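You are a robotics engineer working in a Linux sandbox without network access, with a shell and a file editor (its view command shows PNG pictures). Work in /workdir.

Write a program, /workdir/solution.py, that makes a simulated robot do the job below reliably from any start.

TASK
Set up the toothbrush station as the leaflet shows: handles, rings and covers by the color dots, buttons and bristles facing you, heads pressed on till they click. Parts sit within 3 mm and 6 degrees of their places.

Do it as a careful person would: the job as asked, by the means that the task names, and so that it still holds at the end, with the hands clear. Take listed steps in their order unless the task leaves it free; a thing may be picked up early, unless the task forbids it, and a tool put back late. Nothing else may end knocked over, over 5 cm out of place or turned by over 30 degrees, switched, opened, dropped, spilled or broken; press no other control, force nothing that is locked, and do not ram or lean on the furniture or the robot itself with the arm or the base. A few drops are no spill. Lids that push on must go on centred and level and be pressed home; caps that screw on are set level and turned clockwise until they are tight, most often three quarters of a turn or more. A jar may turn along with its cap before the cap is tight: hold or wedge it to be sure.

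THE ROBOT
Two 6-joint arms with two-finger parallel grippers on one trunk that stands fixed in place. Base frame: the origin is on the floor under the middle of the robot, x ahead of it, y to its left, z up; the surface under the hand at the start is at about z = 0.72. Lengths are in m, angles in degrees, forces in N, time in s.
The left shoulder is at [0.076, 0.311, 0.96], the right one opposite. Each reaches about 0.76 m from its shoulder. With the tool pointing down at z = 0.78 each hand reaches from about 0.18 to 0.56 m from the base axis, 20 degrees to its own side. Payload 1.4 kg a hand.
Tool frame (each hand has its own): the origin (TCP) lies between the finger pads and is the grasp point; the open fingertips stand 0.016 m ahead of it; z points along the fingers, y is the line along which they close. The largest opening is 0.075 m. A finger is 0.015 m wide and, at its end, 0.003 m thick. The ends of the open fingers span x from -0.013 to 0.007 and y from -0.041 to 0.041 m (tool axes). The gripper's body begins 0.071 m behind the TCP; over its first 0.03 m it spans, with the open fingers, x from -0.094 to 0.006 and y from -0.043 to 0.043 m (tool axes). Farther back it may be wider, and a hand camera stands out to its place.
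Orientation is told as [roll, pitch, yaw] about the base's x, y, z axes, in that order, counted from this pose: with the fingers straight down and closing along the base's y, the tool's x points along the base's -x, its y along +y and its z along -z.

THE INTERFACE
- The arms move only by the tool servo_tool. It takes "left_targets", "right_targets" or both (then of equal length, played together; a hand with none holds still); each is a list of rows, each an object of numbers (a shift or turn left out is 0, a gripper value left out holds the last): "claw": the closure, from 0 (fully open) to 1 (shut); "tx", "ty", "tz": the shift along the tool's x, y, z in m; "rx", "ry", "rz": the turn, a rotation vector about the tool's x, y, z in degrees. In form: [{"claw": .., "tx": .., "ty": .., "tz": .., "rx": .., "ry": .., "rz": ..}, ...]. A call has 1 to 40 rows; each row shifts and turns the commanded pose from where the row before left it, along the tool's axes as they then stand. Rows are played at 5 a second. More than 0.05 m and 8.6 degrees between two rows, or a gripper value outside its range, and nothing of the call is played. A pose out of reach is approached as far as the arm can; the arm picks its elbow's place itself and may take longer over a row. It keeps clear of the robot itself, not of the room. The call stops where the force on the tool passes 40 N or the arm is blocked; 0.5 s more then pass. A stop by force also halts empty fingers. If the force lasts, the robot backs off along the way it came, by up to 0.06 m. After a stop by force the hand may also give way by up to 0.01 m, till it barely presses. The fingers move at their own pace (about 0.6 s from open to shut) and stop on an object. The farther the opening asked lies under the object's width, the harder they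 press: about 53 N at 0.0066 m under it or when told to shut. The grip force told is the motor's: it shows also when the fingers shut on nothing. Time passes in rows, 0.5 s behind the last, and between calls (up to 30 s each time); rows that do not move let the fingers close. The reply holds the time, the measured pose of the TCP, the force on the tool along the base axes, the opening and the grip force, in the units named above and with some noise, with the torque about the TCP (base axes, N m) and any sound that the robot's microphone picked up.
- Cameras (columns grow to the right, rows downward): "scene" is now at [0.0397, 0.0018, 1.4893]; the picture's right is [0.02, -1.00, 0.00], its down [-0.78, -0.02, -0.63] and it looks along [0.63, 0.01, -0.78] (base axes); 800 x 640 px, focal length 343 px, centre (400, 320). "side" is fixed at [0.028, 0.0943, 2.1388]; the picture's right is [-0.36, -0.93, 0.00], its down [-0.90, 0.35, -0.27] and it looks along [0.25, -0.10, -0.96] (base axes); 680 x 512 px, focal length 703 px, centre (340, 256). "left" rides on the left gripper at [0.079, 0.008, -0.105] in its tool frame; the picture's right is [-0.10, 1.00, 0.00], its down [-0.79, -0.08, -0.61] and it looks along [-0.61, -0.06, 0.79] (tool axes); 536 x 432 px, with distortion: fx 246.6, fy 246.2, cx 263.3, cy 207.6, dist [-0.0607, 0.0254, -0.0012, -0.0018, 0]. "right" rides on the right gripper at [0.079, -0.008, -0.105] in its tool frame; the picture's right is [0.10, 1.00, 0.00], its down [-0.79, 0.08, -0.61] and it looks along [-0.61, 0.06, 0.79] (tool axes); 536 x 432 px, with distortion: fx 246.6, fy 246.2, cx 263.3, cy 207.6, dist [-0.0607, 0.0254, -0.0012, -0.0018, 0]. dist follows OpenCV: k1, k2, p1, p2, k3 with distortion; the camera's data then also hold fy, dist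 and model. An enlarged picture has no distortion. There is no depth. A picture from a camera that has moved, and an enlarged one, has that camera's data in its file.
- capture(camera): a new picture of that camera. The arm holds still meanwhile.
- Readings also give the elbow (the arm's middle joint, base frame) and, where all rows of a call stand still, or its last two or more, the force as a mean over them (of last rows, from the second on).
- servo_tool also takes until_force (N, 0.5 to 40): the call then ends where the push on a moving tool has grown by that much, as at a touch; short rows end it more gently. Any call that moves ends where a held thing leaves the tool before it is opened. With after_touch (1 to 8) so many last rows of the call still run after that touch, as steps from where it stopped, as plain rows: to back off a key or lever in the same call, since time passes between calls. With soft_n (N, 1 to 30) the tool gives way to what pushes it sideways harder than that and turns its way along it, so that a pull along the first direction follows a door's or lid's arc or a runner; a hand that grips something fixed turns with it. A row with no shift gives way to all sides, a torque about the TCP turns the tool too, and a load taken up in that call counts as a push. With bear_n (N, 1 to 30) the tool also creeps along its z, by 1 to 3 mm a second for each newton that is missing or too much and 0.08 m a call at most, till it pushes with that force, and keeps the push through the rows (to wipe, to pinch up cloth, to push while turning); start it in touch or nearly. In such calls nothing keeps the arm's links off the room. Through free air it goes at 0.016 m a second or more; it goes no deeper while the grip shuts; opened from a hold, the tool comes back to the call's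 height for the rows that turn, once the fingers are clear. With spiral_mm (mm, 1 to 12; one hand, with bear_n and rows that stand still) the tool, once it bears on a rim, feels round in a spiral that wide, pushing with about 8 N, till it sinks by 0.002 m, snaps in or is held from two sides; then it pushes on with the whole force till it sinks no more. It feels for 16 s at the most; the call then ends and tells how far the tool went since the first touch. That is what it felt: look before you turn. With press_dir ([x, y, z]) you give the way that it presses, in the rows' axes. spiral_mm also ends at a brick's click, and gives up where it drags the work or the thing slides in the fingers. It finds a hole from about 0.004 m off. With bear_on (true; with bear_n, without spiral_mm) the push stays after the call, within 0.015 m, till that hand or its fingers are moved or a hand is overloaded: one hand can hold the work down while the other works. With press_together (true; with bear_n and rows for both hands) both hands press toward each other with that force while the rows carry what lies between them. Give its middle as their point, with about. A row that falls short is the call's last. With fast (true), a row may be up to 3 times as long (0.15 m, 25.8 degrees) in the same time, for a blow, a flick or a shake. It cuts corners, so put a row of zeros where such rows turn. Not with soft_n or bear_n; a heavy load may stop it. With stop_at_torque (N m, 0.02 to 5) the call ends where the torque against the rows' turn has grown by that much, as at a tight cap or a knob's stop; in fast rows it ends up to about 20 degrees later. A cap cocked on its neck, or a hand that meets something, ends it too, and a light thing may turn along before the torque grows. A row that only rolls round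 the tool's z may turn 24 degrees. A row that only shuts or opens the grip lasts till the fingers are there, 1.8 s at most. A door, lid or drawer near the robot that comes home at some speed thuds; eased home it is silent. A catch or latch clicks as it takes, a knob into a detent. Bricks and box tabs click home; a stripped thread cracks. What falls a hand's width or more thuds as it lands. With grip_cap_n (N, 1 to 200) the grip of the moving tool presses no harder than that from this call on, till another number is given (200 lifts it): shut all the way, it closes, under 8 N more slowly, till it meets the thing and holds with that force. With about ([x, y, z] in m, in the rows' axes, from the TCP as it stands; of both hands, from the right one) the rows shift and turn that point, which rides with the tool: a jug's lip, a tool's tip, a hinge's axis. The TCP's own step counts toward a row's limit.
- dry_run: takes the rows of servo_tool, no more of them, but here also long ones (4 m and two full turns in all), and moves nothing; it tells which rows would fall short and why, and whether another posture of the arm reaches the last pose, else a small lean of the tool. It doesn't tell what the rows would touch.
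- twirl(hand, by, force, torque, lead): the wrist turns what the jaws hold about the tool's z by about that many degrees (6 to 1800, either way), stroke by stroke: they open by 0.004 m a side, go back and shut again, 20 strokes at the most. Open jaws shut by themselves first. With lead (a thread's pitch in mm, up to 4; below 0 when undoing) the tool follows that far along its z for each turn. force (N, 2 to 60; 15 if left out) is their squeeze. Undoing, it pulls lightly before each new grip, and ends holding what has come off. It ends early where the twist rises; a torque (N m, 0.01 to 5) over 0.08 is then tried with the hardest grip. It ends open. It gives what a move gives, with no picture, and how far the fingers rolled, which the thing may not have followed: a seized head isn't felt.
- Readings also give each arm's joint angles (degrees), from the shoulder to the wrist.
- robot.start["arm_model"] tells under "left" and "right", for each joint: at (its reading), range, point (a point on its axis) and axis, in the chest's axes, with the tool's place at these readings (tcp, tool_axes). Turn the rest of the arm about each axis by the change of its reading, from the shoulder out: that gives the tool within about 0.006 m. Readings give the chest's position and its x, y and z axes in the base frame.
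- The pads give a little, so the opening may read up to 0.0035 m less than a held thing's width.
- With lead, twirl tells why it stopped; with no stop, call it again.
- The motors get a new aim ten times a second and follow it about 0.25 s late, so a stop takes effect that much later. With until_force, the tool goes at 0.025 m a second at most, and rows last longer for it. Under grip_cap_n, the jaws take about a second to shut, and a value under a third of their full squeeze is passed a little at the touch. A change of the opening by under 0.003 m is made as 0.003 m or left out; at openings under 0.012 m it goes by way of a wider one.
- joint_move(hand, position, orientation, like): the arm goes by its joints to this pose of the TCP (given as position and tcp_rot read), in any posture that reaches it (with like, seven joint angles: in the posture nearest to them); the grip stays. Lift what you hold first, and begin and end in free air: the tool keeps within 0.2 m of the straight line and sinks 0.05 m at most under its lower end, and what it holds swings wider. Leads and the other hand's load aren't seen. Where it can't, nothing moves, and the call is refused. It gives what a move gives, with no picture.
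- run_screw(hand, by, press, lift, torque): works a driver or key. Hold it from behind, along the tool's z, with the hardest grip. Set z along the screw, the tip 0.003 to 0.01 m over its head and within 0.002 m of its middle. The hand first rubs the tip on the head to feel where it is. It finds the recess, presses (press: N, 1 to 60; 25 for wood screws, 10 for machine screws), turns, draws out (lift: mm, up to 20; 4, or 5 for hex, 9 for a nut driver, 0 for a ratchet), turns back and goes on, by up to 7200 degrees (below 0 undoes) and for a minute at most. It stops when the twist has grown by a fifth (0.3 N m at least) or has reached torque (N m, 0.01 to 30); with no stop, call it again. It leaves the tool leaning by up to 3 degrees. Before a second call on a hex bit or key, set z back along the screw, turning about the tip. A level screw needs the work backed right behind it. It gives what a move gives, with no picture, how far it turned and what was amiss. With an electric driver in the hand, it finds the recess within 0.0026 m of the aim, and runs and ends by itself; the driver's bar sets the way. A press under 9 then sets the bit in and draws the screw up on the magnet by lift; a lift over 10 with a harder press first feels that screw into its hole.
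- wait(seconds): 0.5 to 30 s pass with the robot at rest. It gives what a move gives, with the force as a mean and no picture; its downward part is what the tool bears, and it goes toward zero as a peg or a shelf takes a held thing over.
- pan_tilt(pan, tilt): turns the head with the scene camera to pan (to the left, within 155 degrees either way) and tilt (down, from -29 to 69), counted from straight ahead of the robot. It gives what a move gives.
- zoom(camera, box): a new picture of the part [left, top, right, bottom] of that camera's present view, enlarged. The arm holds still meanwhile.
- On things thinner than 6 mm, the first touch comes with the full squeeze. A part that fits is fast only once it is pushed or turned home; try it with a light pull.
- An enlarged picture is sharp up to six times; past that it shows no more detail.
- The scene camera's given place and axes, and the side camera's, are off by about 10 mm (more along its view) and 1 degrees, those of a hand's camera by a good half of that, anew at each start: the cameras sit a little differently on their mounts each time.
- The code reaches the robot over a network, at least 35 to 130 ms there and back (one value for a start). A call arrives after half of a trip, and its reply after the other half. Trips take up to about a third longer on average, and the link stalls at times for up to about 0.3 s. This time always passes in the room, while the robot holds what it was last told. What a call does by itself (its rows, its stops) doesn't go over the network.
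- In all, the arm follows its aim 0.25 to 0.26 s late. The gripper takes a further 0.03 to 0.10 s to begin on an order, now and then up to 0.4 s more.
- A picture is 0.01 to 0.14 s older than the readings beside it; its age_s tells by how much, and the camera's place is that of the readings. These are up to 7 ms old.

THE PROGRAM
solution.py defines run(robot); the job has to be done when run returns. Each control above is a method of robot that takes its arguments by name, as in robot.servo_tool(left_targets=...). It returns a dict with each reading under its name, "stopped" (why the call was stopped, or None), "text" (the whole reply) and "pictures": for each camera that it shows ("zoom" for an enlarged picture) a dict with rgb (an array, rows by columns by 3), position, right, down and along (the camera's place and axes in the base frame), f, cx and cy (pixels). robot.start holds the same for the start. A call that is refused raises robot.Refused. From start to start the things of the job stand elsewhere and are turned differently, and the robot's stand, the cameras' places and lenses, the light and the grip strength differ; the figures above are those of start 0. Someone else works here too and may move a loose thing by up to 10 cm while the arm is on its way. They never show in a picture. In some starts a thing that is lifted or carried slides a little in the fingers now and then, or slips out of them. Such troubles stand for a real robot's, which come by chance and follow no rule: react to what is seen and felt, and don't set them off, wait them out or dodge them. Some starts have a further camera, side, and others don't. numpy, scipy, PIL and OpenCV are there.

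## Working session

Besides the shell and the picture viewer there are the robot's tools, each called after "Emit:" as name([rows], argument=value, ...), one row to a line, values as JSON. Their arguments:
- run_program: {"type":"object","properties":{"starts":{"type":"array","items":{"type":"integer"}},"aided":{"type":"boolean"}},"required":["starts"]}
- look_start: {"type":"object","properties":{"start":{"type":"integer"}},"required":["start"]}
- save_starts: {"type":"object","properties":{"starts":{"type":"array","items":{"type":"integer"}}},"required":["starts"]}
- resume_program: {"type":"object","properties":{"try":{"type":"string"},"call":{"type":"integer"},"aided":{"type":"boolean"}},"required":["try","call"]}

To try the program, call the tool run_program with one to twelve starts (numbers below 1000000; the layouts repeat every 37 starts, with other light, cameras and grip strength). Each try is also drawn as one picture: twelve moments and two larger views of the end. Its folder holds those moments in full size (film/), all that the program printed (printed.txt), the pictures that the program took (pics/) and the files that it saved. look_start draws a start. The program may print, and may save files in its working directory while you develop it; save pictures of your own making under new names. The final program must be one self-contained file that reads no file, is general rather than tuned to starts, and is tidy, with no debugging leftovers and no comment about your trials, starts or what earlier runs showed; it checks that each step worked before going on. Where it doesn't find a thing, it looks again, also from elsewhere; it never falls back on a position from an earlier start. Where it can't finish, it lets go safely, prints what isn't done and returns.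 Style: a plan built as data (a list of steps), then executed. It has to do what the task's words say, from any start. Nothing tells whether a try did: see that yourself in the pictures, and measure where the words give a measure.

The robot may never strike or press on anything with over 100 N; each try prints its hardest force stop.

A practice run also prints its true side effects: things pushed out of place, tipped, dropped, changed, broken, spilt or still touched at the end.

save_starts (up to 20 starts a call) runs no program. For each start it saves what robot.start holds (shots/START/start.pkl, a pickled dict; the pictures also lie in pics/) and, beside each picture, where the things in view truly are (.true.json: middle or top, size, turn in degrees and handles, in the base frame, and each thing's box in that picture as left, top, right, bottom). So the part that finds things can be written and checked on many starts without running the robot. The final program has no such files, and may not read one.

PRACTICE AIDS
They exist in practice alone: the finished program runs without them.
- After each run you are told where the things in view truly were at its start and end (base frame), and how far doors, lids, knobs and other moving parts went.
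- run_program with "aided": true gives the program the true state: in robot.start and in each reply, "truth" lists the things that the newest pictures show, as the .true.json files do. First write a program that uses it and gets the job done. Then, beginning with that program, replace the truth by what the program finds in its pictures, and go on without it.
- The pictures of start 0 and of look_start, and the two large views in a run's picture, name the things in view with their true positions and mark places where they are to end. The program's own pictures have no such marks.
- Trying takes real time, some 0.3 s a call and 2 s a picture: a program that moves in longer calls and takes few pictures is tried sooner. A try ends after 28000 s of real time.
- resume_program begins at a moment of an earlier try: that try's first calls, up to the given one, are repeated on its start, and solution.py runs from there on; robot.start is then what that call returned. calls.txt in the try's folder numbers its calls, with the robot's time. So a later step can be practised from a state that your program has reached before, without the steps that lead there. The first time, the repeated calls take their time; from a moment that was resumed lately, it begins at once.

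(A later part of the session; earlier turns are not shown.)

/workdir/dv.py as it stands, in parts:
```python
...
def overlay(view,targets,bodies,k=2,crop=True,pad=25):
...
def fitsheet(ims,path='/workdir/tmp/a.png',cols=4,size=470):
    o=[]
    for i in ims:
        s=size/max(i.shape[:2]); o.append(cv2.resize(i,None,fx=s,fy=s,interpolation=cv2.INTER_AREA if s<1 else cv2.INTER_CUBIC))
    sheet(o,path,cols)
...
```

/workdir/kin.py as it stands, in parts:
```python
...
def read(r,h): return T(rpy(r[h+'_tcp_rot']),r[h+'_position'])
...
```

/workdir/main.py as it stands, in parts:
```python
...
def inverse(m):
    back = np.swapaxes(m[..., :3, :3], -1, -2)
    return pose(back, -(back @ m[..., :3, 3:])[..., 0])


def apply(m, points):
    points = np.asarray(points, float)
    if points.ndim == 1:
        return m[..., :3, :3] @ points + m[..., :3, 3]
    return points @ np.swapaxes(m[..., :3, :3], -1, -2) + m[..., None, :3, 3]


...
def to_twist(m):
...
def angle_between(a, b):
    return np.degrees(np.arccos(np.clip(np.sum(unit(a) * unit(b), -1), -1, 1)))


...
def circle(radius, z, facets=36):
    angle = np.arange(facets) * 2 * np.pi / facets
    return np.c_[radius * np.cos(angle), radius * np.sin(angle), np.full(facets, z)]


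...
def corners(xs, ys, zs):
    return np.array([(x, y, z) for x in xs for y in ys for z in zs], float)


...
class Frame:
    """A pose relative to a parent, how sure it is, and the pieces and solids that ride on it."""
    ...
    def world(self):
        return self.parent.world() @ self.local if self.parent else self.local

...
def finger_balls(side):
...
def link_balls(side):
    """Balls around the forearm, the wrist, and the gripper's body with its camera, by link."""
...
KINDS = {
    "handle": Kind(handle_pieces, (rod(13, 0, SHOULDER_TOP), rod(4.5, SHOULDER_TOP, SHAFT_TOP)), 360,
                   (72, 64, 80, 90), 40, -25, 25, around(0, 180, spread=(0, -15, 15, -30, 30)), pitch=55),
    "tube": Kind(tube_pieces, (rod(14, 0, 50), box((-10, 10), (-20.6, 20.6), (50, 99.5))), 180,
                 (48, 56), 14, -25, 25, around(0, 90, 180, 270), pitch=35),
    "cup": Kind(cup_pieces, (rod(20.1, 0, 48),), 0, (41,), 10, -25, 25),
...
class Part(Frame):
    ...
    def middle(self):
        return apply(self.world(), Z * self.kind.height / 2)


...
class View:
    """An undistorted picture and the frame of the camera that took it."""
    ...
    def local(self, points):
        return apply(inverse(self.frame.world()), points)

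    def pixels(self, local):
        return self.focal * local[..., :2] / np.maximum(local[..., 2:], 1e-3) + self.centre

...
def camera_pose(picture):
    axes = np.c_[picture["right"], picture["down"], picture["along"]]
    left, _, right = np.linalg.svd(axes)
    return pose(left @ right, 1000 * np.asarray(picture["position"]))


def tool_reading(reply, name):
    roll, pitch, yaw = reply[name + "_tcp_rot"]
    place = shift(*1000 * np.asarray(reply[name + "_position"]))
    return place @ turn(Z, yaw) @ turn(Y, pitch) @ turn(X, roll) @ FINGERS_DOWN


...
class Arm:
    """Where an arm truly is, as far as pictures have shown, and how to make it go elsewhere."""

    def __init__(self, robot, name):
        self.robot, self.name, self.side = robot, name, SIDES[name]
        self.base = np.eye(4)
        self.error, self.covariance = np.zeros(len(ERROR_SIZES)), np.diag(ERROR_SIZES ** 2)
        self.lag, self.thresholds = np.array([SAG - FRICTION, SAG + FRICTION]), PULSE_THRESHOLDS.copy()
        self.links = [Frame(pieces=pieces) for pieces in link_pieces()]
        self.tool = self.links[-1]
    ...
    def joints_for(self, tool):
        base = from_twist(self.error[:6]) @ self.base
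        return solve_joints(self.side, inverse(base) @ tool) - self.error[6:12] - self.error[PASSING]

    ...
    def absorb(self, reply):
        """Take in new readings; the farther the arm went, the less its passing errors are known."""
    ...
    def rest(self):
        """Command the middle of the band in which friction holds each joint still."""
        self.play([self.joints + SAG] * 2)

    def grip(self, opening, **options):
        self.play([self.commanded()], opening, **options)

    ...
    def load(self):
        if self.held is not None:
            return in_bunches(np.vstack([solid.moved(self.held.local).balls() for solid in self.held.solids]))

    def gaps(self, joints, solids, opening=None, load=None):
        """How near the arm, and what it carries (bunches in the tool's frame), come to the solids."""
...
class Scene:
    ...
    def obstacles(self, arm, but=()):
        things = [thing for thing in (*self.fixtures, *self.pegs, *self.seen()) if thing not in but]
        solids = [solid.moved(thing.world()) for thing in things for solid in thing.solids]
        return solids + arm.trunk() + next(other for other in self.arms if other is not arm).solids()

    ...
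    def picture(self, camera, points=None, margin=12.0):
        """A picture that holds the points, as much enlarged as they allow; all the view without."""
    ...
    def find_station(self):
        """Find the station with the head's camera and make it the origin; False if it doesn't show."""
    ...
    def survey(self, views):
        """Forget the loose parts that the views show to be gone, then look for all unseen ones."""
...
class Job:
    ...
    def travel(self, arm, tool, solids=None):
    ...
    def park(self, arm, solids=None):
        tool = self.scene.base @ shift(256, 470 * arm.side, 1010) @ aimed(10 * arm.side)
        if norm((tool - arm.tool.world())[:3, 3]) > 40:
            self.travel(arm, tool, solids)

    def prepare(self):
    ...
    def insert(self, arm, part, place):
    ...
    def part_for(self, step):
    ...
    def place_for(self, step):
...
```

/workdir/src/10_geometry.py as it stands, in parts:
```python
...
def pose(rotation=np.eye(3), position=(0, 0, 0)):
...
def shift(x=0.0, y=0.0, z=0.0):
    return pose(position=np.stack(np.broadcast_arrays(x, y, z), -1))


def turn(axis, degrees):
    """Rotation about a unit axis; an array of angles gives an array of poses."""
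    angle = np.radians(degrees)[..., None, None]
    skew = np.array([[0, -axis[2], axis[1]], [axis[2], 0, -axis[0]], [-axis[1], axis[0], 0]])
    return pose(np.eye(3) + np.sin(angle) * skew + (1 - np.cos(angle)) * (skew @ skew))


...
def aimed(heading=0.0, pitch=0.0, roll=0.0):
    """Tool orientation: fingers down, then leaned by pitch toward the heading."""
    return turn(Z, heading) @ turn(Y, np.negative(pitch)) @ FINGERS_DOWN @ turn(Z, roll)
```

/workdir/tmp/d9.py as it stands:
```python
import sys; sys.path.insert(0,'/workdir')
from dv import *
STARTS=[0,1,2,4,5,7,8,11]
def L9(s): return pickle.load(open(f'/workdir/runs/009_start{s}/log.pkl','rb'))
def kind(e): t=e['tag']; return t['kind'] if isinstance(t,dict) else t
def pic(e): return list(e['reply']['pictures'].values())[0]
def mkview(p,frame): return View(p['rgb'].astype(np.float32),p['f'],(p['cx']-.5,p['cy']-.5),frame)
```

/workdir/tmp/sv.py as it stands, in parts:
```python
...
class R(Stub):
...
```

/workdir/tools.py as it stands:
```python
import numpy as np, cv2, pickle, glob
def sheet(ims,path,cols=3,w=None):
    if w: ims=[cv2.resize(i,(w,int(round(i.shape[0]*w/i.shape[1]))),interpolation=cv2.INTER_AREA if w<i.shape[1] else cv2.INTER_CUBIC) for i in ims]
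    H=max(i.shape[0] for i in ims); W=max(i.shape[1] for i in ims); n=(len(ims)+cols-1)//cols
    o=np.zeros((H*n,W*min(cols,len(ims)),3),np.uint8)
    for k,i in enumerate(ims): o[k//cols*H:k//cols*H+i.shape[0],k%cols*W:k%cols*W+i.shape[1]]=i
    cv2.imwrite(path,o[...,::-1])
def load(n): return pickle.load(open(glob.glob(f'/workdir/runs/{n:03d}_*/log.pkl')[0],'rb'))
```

```bash
cd /workdir/tmp && cat > pl2.py <<'E'
import sys
exec(open('sv.py').read().split('ims=[]')[0])
s=5; L=L9(s); r=R(L); J=Job(r); S=J.scene; last=[e for e in L if kind(e)=='head'][0]['reply']
for a in S.arms: a.absorb(last)
S.find_station(); S.survey([S.picture('scene',h) for h in MAT_HALVES])
p,pl=J.part_for(PLAN[0]),J.place_for(PLAN[0]); a=S.arms[1]
for pitch in(50,60,70,80):
  for side in(0,15,30):
    h=turn(Z,side)@shift(z=72)@aimed(0,pitch)@shift(x=3,z=7-15.6); o=''
    for M,but in((p.world(),[p]),(pl.pose(),[p])):
        q=a.joints_for(M@h); O=S.obstacles(a,but); g=[a.gaps(q[None],[x],40)[0] for x in O]; i=np.argmin(g)
        o+=f' | {q.round()} {g[i]:.0f} {O[i].at[:3,3].round()}'
    print(pitch,side,o)
E
python pl2.py
```

```text
50 0  | [11. 74. 57. 89. 86. 11.] -16 [ 103. -232.    3.] | [ 63.  52.  74.  25. 133.  51.] 38 [  0.   0. -30.]
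50 15  | [ 8. 73. 60. 86. 77. -1.] -11 [ 103. -232.    3.] | [ 61.  46.  88.   6. 123.  33.] 38 [  0.   0. -30.]
50 30  | [  4.  75.  59.  88.  68. -14.] -14 [ 48.   0. -45.] | [ 59.  42.  97.  -5. 111.  19.] 38 [  0.   0. -30.]
60 0  | [12. 63. 74. 74. 88. 12.] -19 [ 103. -232.    3.] | [ 66.  51.  83.  10. 142.  47.] 28 [-458.  -47.  457.]
60 15  | [ 8. 62. 76. 71. 77.  1.] -9 [ 103. -232.    3.] | [ 63.  45.  98. -12. 130.  29.] 31 [-458.  -47.  457.]
60 30  | [  3.  63.  76.  72.  67. -11.] -2 [ 48.   0. -45.] | [ 60.  42. 107. -25. 115.  16.] 30 [  0.   0. -30.]
70 0  | [13. 53. 88. 60. 90. 13.] -17 [ 103. -232.    3.] | [ 68.  52.  90.  -9. 150.  39.] 19 [-458.  -47.  457.]
70 15  | [ 7. 51. 91. 57. 78.  3.] -2 [ 103. -232.    3.] | [ 65.  47. 105. -33. 136.  22.] 18 [ 48.   0. -45.]
70 30  | [ 2. 53. 91. 57. 65. -8.] -2 [ 48.   0. -45.] | [ 61.  45. 113. -45. 119.  11.] 14 [  0.   0. -30.]
80 0  | [ 14.  43. 101.  46.  92.  14.] -0 [ 103. -232.    3.] | [ 69.  56.  96. -36. 157.  24.] -6 [ 48.   0. -45.]
80 15  | [  8.  42. 104.  43.  78.   5.] 3 [ 48.   0. -45.] | [ 67.  53. 109. -56. 140.  12.] -9 [ 48.   0. -45.]
80 30  | [  1.  44. 104.  42.  65.  -4.] -2 [ 48.   0. -45.] | [ 62.  51. 117. -66. 121.   6.] -9 [ 48.   0. -45.]
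```

```bash
cd /workdir && for r in 001_start0 003_start0 004_start0 005_start0 007_start0; do echo $r $(ls runs/$r/pics | wc -l); grep -n -i zoom runs/$r/calls.txt | cut -c1-110 | head -8; done; ls -la tmp/*.png | head -30
```

```text
001_start0 24
1:1 0.1 s zoom
2:2 0.1 s zoom
3:3 0.2 s zoom
4:4 0.3 s zoom
5:5 0.3 s zoom
6:6 0.4 s zoom
7:7 0.5 s zoom
8:8 0.5 s zoom
003_start0 16
45:45 37.5 s zoom
46:46 37.6 s zoom
47:47 37.6 s zoom
004_start0 208
1:1 0.1 s zoom
2:2 0.1 s zoom
3:3 0.2 s zoom
4:4 0.2 s zoom
7:7 3.9 s zoom
10:10 8.0 s zoom
13:13 13.1 s zoom
16:16 16.9 s zoom
005_start0 284
1:1 0.1 s zoom
2:2 0.1 s zoom
3:3 0.2 s zoom
4:4 0.2 s zoom
5:5 0.3 s zoom
6:6 0.4 s zoom
7:7 0.5 s zoom
8:8 0.5 s zoom
007_start0 76
5:5 5.7 s zoom
6:6 5.7 s zoom
7:7 5.8 s zoom
8:8 5.8 s zoom
13:13 12.6 s zoom
14:14 12.6 s zoom
15:15 12.7 s zoom
16:16 12.7 s zoom
-rw-r--r-- 1 agent agent 2710734 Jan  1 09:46 tmp/a.png
-rw-r--r-- 1 agent agent 1505040 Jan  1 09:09 tmp/b.png
-rw-r--r-- 1 agent agent 2880868 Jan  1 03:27 tmp/leaf.png
-rw-r--r-- 1 agent agent 3364929 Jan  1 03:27 tmp/starts.png
```

```bash
cd /workdir && cat > devrun.py <<'E'
"""dev: logging around main.py"""
import sys,os,time,pickle,traceback; sys.path.insert(0,'/workdir')
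import main as m
from main import *
from dv import overlay
np.set_printoptions(suppress=True,linewidth=220,precision=1)
class Spy:
    def __init__(s,robot,n=0): s.robot=robot; s.start=robot.start; s.Refused=robot.Refused; s.n=n; s.t=0; s.truth={}; s.log=[]
    def __getattr__(s,name):
        if name.startswith('__'): raise AttributeError(name)
        f=getattr(s.robot,name)
        def call(**kw):
            r=f(**kw); s.n+=1; s.t=r.get('time_s',s.t)
            for t in r.get('truth',[]) or []: s.truth[t['name']]=dict(t,n=s.n)
            s.log.append((s.n,name,{k:v for k,v in kw.items() if 'targets' not in k},{k:v for k,v in r.items() if k not in('pictures','truth')}))
            return r
        return call
G=dict(spy=None,job=None)
def f(x):
    if isinstance(x,np.ndarray): return np.array2string(x,precision=1,floatmode='fixed').replace('  ',' ').replace('[ ','[')
    if isinstance(x,(float,np.floating)): return '%.1f'%x
    if isinstance(x,Arm): return x.name
    if isinstance(x,Part): return str(x)[4:]
    return str(x)
def nm(b):
    S=G['job'].scene
    return f(b) if isinstance(b,Part) else 'st' if b is S.station else 'mat' if b is S.mat else 'tool' if any(b is a.tool for a in S.arms) else '?'
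def note(tag,*a):
    spy=G['spy']; head=f'{spy.n:4d} {spy.t:5.0f}s'
    if not isinstance(tag,str): return
    if tag=='look':
        views,targets,bodies,shares,free,before=a
        txt=' '.join(f'{nm(b)} {s:.2f}/{l:.0f}' for b,(s,l) in shares.items() if l>15 or b in free)
        txt+=' | '+' '.join(f'{nm(fr)} {f(to_twist(inverse(b[0])@fr.local))}' for fr,b in zip(free,before))
        print(head,'  look',txt); os.makedirs('looks',exist_ok=True)
        for i,v in enumerate(views): cv2.imwrite(f'looks/{spy.n:04d}_{i}.jpg',overlay(v,targets,bodies,crop=False)[...,::-1],[1,80])
    elif tag=='settle': print(head,'    settle',f(a[0]),np.round(a[1],2).tolist())
    elif tag=='camera': print(head,'camera',a[0].name,f(to_twist(inverse(a[0].camera.local)@MOUNT(a[0]))),[round(s,2) for d in a[1] for s,_ in d.values()])
    elif tag=='parts':
        print(head,'parts','; '.join(f'{f(p)} '+(f'{p.middle().round().astype(int).tolist()}'+(f' tilt {angle_between(p.local[:3,2],Z):.0f}' if p.local[2,2]<.99 else '') if p.state!='unseen' else 'UNSEEN') for p in a[0].parts))
    elif tag=='grasp':
        p,g=a[:2]; h=g.hold
        print(head,'GRASP',f(p),g.arm.name,'cost %.1f pitch %.0f side %.0f z %.0f open %.0f'%(g.cost,np.degrees(np.arctan2(-h[2,0],-h[2,2])),np.degrees(np.arctan2(-h[0,1],h[1,1])),h[2,3],g.opening),'cpu %.0f'%time.process_time())
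    elif tag=='save': save(a[0])
    else: print(head,tag,*[f(x) for x in a])
    sys.stdout.flush()
def MOUNT(arm):
    s=G['spy'].start; return inverse(tool_reading(s,arm.name))@camera_pose(s['pictures'][arm.name]) if arm.name in s.get('pictures',{}) else arm.camera.local
def bind(job,robot):
    job.scene.robot=robot
    for a in job.scene.arms: a.robot=robot
def save(label=''):
    job,spy=G['job'],G['spy']; bind(job,None); os.makedirs('states',exist_ok=True)
    for a in job.scene.arms: a.reply={k:v for k,v in a.reply.items() if k!='pictures'}
    pickle.dump(job,open(f'states/{spy.n:04d}.pkl','wb')); bind(job,spy); print(f'{spy.n:4d} {spy.t:5.0f}s == saved',label)
def begin(robot,state=None):
    m.note=note; spy=G['spy']=Spy(robot,int(os.path.basename(state)[:4]) if state else 0)
    if state:
        job=pickle.load(open(state,'rb')); bind(job,spy)
        for p in job.scene.parts: p.kind=KINDS[p.sort]; p.pieces=p.kind.pieces(p.colour); p.solids=list(p.kind.solids)
    else: job=Job(spy)
    G['job']=job; return job
def end():
    pickle.dump(G['spy'].log,open('calls.pkl','wb')); print('cpu %.0f'%time.process_time())
def truth(part):
    for n,t in G['spy'].truth.items():
        if (part.sort in n or part.sort=='floss' and 'case' in n) and (part.colour or '') in n: print('      truth',n,t['n'],t['centre'],t['yaw'],t['tilt'])
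E
cat > solution.py <<'E'
import sys; sys.path.insert(0,'/workdir')
from devrun import *
def run(robot):
    job=begin(robot); S=job.scene
    try:
        job.prepare(); save('prepared')
        L,R=S.arms; out=[]
        job.travel(L,shift(-40,250,200)@aimed(-90,45))
        for k,(tool,w) in enumerate(((shift(20,-60,150)@aimed(0,0),40),(shift(20,-60,150)@aimed(90,0),40),(shift(20,-60,150)@aimed(90,0),75),(shift(20,-60,150)@aimed(-70,0),40),(shift(20,-20,200)@aimed(90,70),40))):
            try: job.travel(R,tool)
            except Trouble as e: print(e); continue
            R.grip(w); R.rest()
            pts=apply(R.tool.world(),corners((-100,110),(-60,60),(-190,20)))
            for cam in('left','scene'):
                v=S.picture(cam,pts,0); out.append((v.image.astype(np.uint8),v.focal,v.centre,inverse(R.tool.world())@v.frame.world(),R.opening,R.joints))
        pickle.dump(out,open('grip.pkl','wb')); job.park(R); job.park(L)
    finally: end()
E
```

```text
(no output)
```

Emit:
run_program(starts=[0], aided=true)

```text
start 0: the program ran to its end; ended at 103 s after 65 calls; force stops 0; side effects: none; picture: runs/011_start0/film.png
truly, at the start (base frame, m): blue toothbrush handle middle [0.4, -0.294, 0.745], turned -90.0 degrees; blue name ring middle [0.579, 0.16, 0.743], turned -90.0 degrees; blue bristle cover middle [0.572, -0.335, 0.747], turned 139.0 degrees; green toothbrush handle middle [0.401, 0.321, 0.745], turned -90.0 degrees; green name ring middle [0.579, -0.252, 0.743], turned -90.0 degrees; green bristle cover middle [0.532, 0.291, 0.747], turned 0.0 degrees; pink toothbrush handle middle [0.401, 0.256, 0.745], turned -90.0 degrees; pink name ring middle [0.579, -0.2, 0.743], turned -90.0 degrees; pink bristle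 cover middle [0.572, 0.325, 0.747], turned -90.0 degrees; yellow toothbrush handle middle [0.4, -0.36, 0.745], turned -90.0 degrees; yellow name ring middle [0.579, 0.212, 0.743], turned -90.0 degrees; yellow bristle cover middle [0.517, -0.315, 0.747], turned -90.0 degrees; small toothpaste tube middle [0.346, 0.191, 0.781], turned -169.0 degrees; purple floss case middle [0.531, -0.022, 0.757], turned -96.0 degrees; red sand timer middle [0.383, -0.213, 0.767], turned -122.0 degrees; teal rinse cup middle [0.578, -0.133, 0.756], turned -176.0 degrees
truly, at the end (base frame, m): blue toothbrush handle middle [0.4, -0.294, 0.745], turned -90.0 degrees; blue name ring middle [0.579, 0.16, 0.743], turned -90.0 degrees; blue bristle cover middle [0.572, -0.335, 0.747], turned 139.0 degrees; green toothbrush handle middle [0.401, 0.321, 0.745], turned -90.0 degrees; green name ring middle [0.579, -0.252, 0.743], turned -90.0 degrees; green bristle cover middle [0.532, 0.291, 0.747], turned 0.0 degrees; pink toothbrush handle middle [0.401, 0.256, 0.745], turned -90.0 degrees; pink name ring middle [0.579, -0.2, 0.743], turned -90.0 degrees; pink bristle cover middle [0.572, 0.325, 0.747], turned -90.0 degrees; yellow toothbrush handle middle [0.4, -0.36, 0.745], turned -90.0 degrees; yellow name ring middle [0.579, 0.212, 0.743], turned -90.0 degrees; yellow bristle cover middle [0.517, -0.315, 0.747], turned -90.0 degrees; small toothpaste tube middle [0.346, 0.191, 0.781], turned -169.0 degrees; purple floss case middle [0.531, -0.022, 0.757], turned -96.0 degrees; red sand timer middle [0.383, -0.213, 0.767], turned -122.0 degrees; teal rinse cup middle [0.578, -0.133, 0.756], turned -176.0 degrees
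  11     4s parts blue handle [-6, -274, -17] tilt 90; green handle [-6, 341, -18] tilt 90; pink handle [-6, 276, -17] tilt 90; yellow handle [-6, -341, -17] tilt 90; tube [-61, 211, 20]; cup [171, -113, -7]; floss [127, -1, -5]; timer [-24, -193, 5]; blue cover [165, -315, -14]; green cover [125, 311, -14]; pink cover [165, 345, -14]; yellow cover [110, -295, -14]; head [103, 232, 3]; head [103, -180, 3]; head [103, -232, 3]; head [103, 180, 3]; blue ring [172, 180, -19]; green ring [172, -232, -19]; pink ring [172, -180, -19]; yellow ring [172, 232, -19]
  11     4s travel left 28 40.0
  18    24s camera left [-4.2 0.9 1.6 0.4 0.4 -0.2] [np.float64(0.92), np.float64(0.98), np.float64(0.95), np.float64(0.95)]
  19    24s   look st 0.98/1402 mat 0.55/527 | tool [2.8 -5.5 13.2 0.1 -0.9 -0.8]
  19    24s travel left 28 32.0
  21    27s   look st 0.99/1406 mat 1.00/266 | tool [1.0 0.7 0.5 -0.1 0.3 0.1]
  21    27s travel left 28 32.6
  23    30s   look st 0.98/1302 mat 0.47/604 | tool [-1.3 -0.8 -0.4 0.0 -0.0 0.1]
  23    30s travel left 28 40.0
  24    35s travel right 28 40.0
  31    43s camera right [2.5 0.1 7.4 -0.2 0.2 -0.5] [np.float64(0.99), np.float64(0.87), np.float64(0.92), np.float64(0.93)]
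  32    43s   look st 1.00/1338 mat 0.53/545 | tool [9.8 -11.5 12.8 -0.4  3.0 -2.9]
  32    43s travel right 28 22.9
  34    47s   look st 1.00/1408 mat 0.96/299 | tool [0.0 -2.3 2.6 0.8 0.1 -0.5]
  34    47s travel right 28 23.8
  36    50s   look st 1.00/1283 mat 0.47/652 | tool [-0.3 1.1 0.1 -0.1 -0.3 0.1]
  36    50s travel right 28 40.0
  37    55s == saved prepared
  37    55s travel left 28 40.0
  38    60s travel right 28 40.0
  43    66s travel right 28 40.0
  48    72s travel right 28 40.0
  53    76s travel right 28 40.0
  58    84s travel right 28 40.0
  63    92s travel right 28 40.0
  64    98s travel left 28 40.0
cpu 13
```

```bash
cd /workdir && cat > tmp/g11.py <<'E'
from d9 import *
G=pickle.load(open('/workdir/runs/011_start0/grip.pkl','rb')); ims=[]
for im,f,c,M,w,q in [G[i] for i in (0,2,4,6,8,9)]:
    v=View(im,f,c,Frame(M)); k=2; o=cv2.resize((255*(im/255.)**.6).astype(np.uint8),None,fx=k,fy=k,interpolation=cv2.INTER_CUBIC)
    B=[link_balls(-1)[6]]+[finger_balls(s)+(0,s*w/2,0,0) for s in(1,-1)]
    mask=np.zeros(o.shape[:2],np.uint8)
    for b in np.vstack(B):
        l=v.local(b[:3]); cv2.circle(mask,tuple(((v.pixels(l)+.5)*k).astype(int)),int(k*b[3]*f/l[2]),1,-1)
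    cv2.drawContours(o,cv2.findContours(mask,cv2.RETR_LIST,cv2.CHAIN_APPROX_NONE)[0],-1,(255,0,0),1); ims.append(o); print(M[:3,3].round())
fitsheet(ims,cols=3,size=640)
E
cd tmp && python g11.py
```

```text
[ 50. 442. -53.]
[-444.   52.  -75.]
[-444.   49.  -69.]
[431. 111. -70.]
[-156.   50.  372.]
[-509.  401. -145.]
```

View /workdir/tmp/a.png

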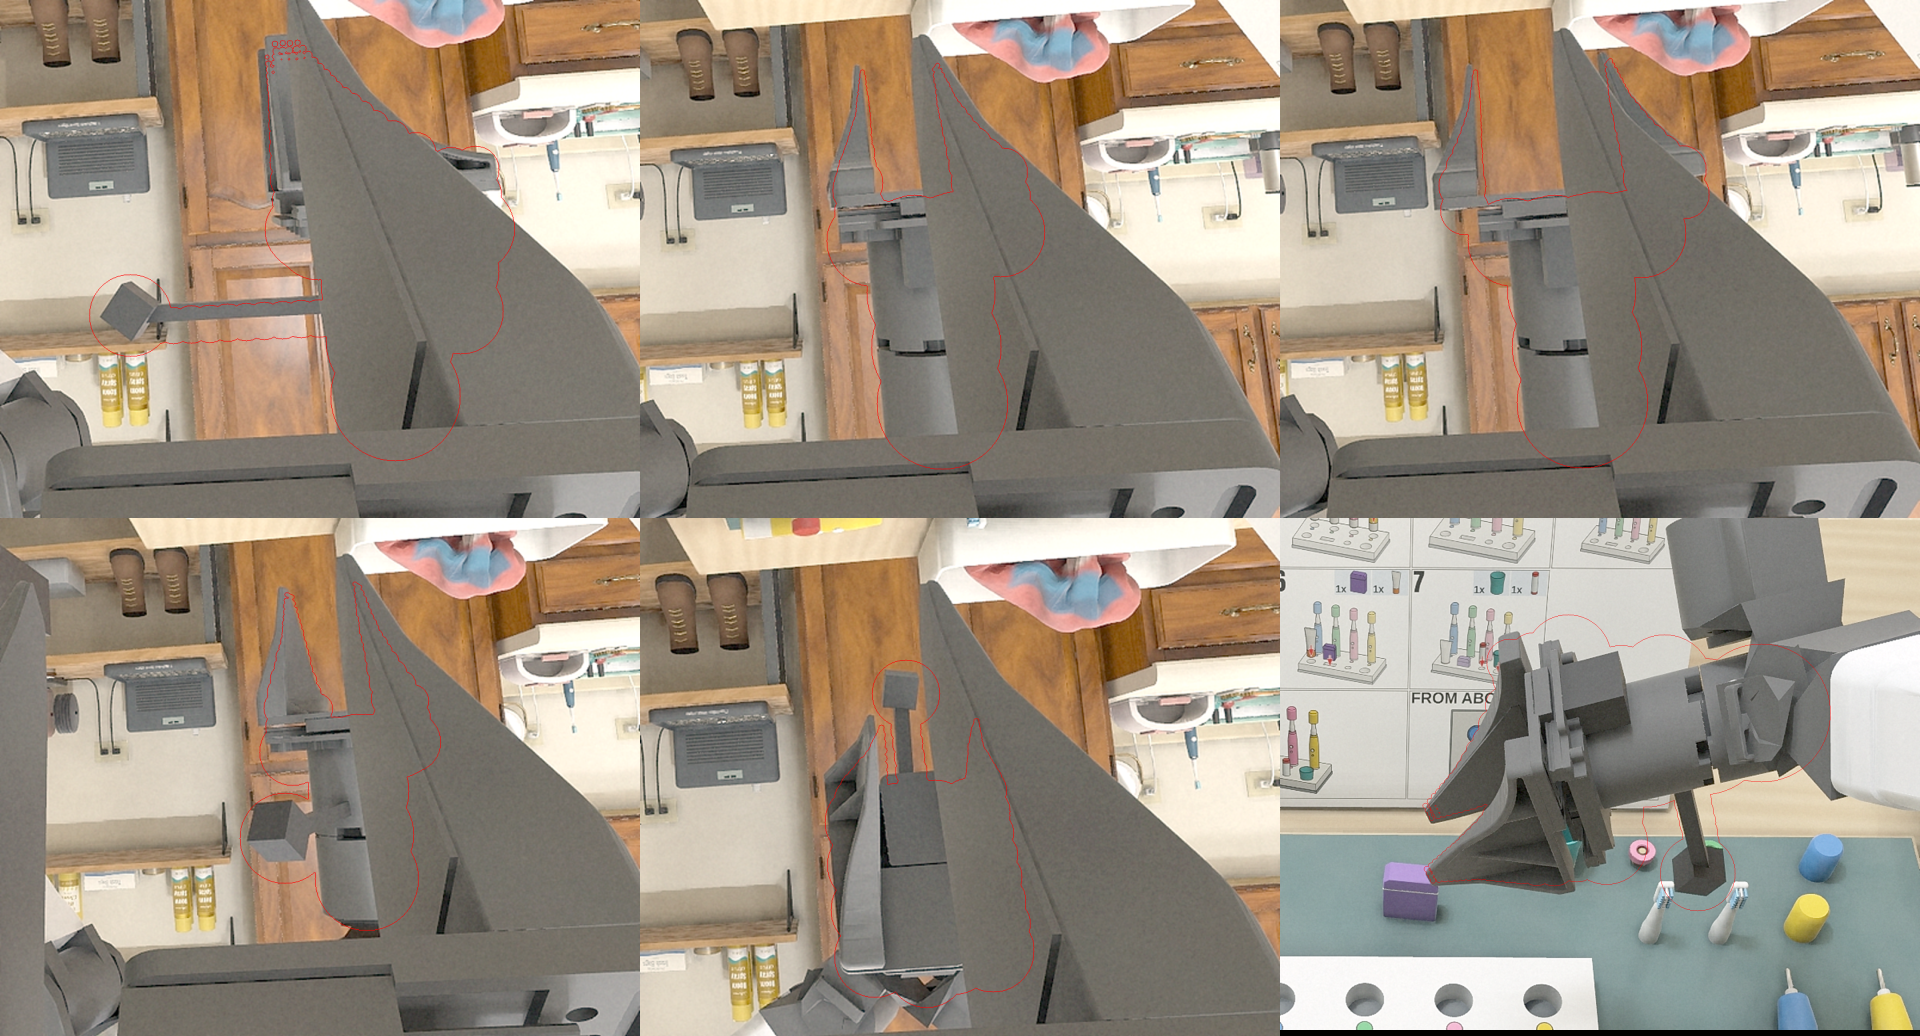

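```bash
cd /workdir && ls && wc -l src/*.py
```

```text
__pycache__
build.py
cal0.py
dev.py
devrun.py
dv.py
kin.py
main.py
pics
rec.py
runs
shots
solution.py
src
start0
tmp
tools.py
vis.py
  157 src/10_geometry.py
  103 src/20_pieces.py
   78 src/25_solids.py
  114 src/30_shapes.py
   60 src/32_kinds.py
   40 src/35_colour.py
  206 src/40_fitting.py
   72 src/45_seeking.py
  227 src/50_arm.py
   69 src/55_routes.py
  282 src/60_scene.py
   96 src/70_grasps.py
  235 src/80_job.py
   17 src/90_plan.py
 1756 total
```

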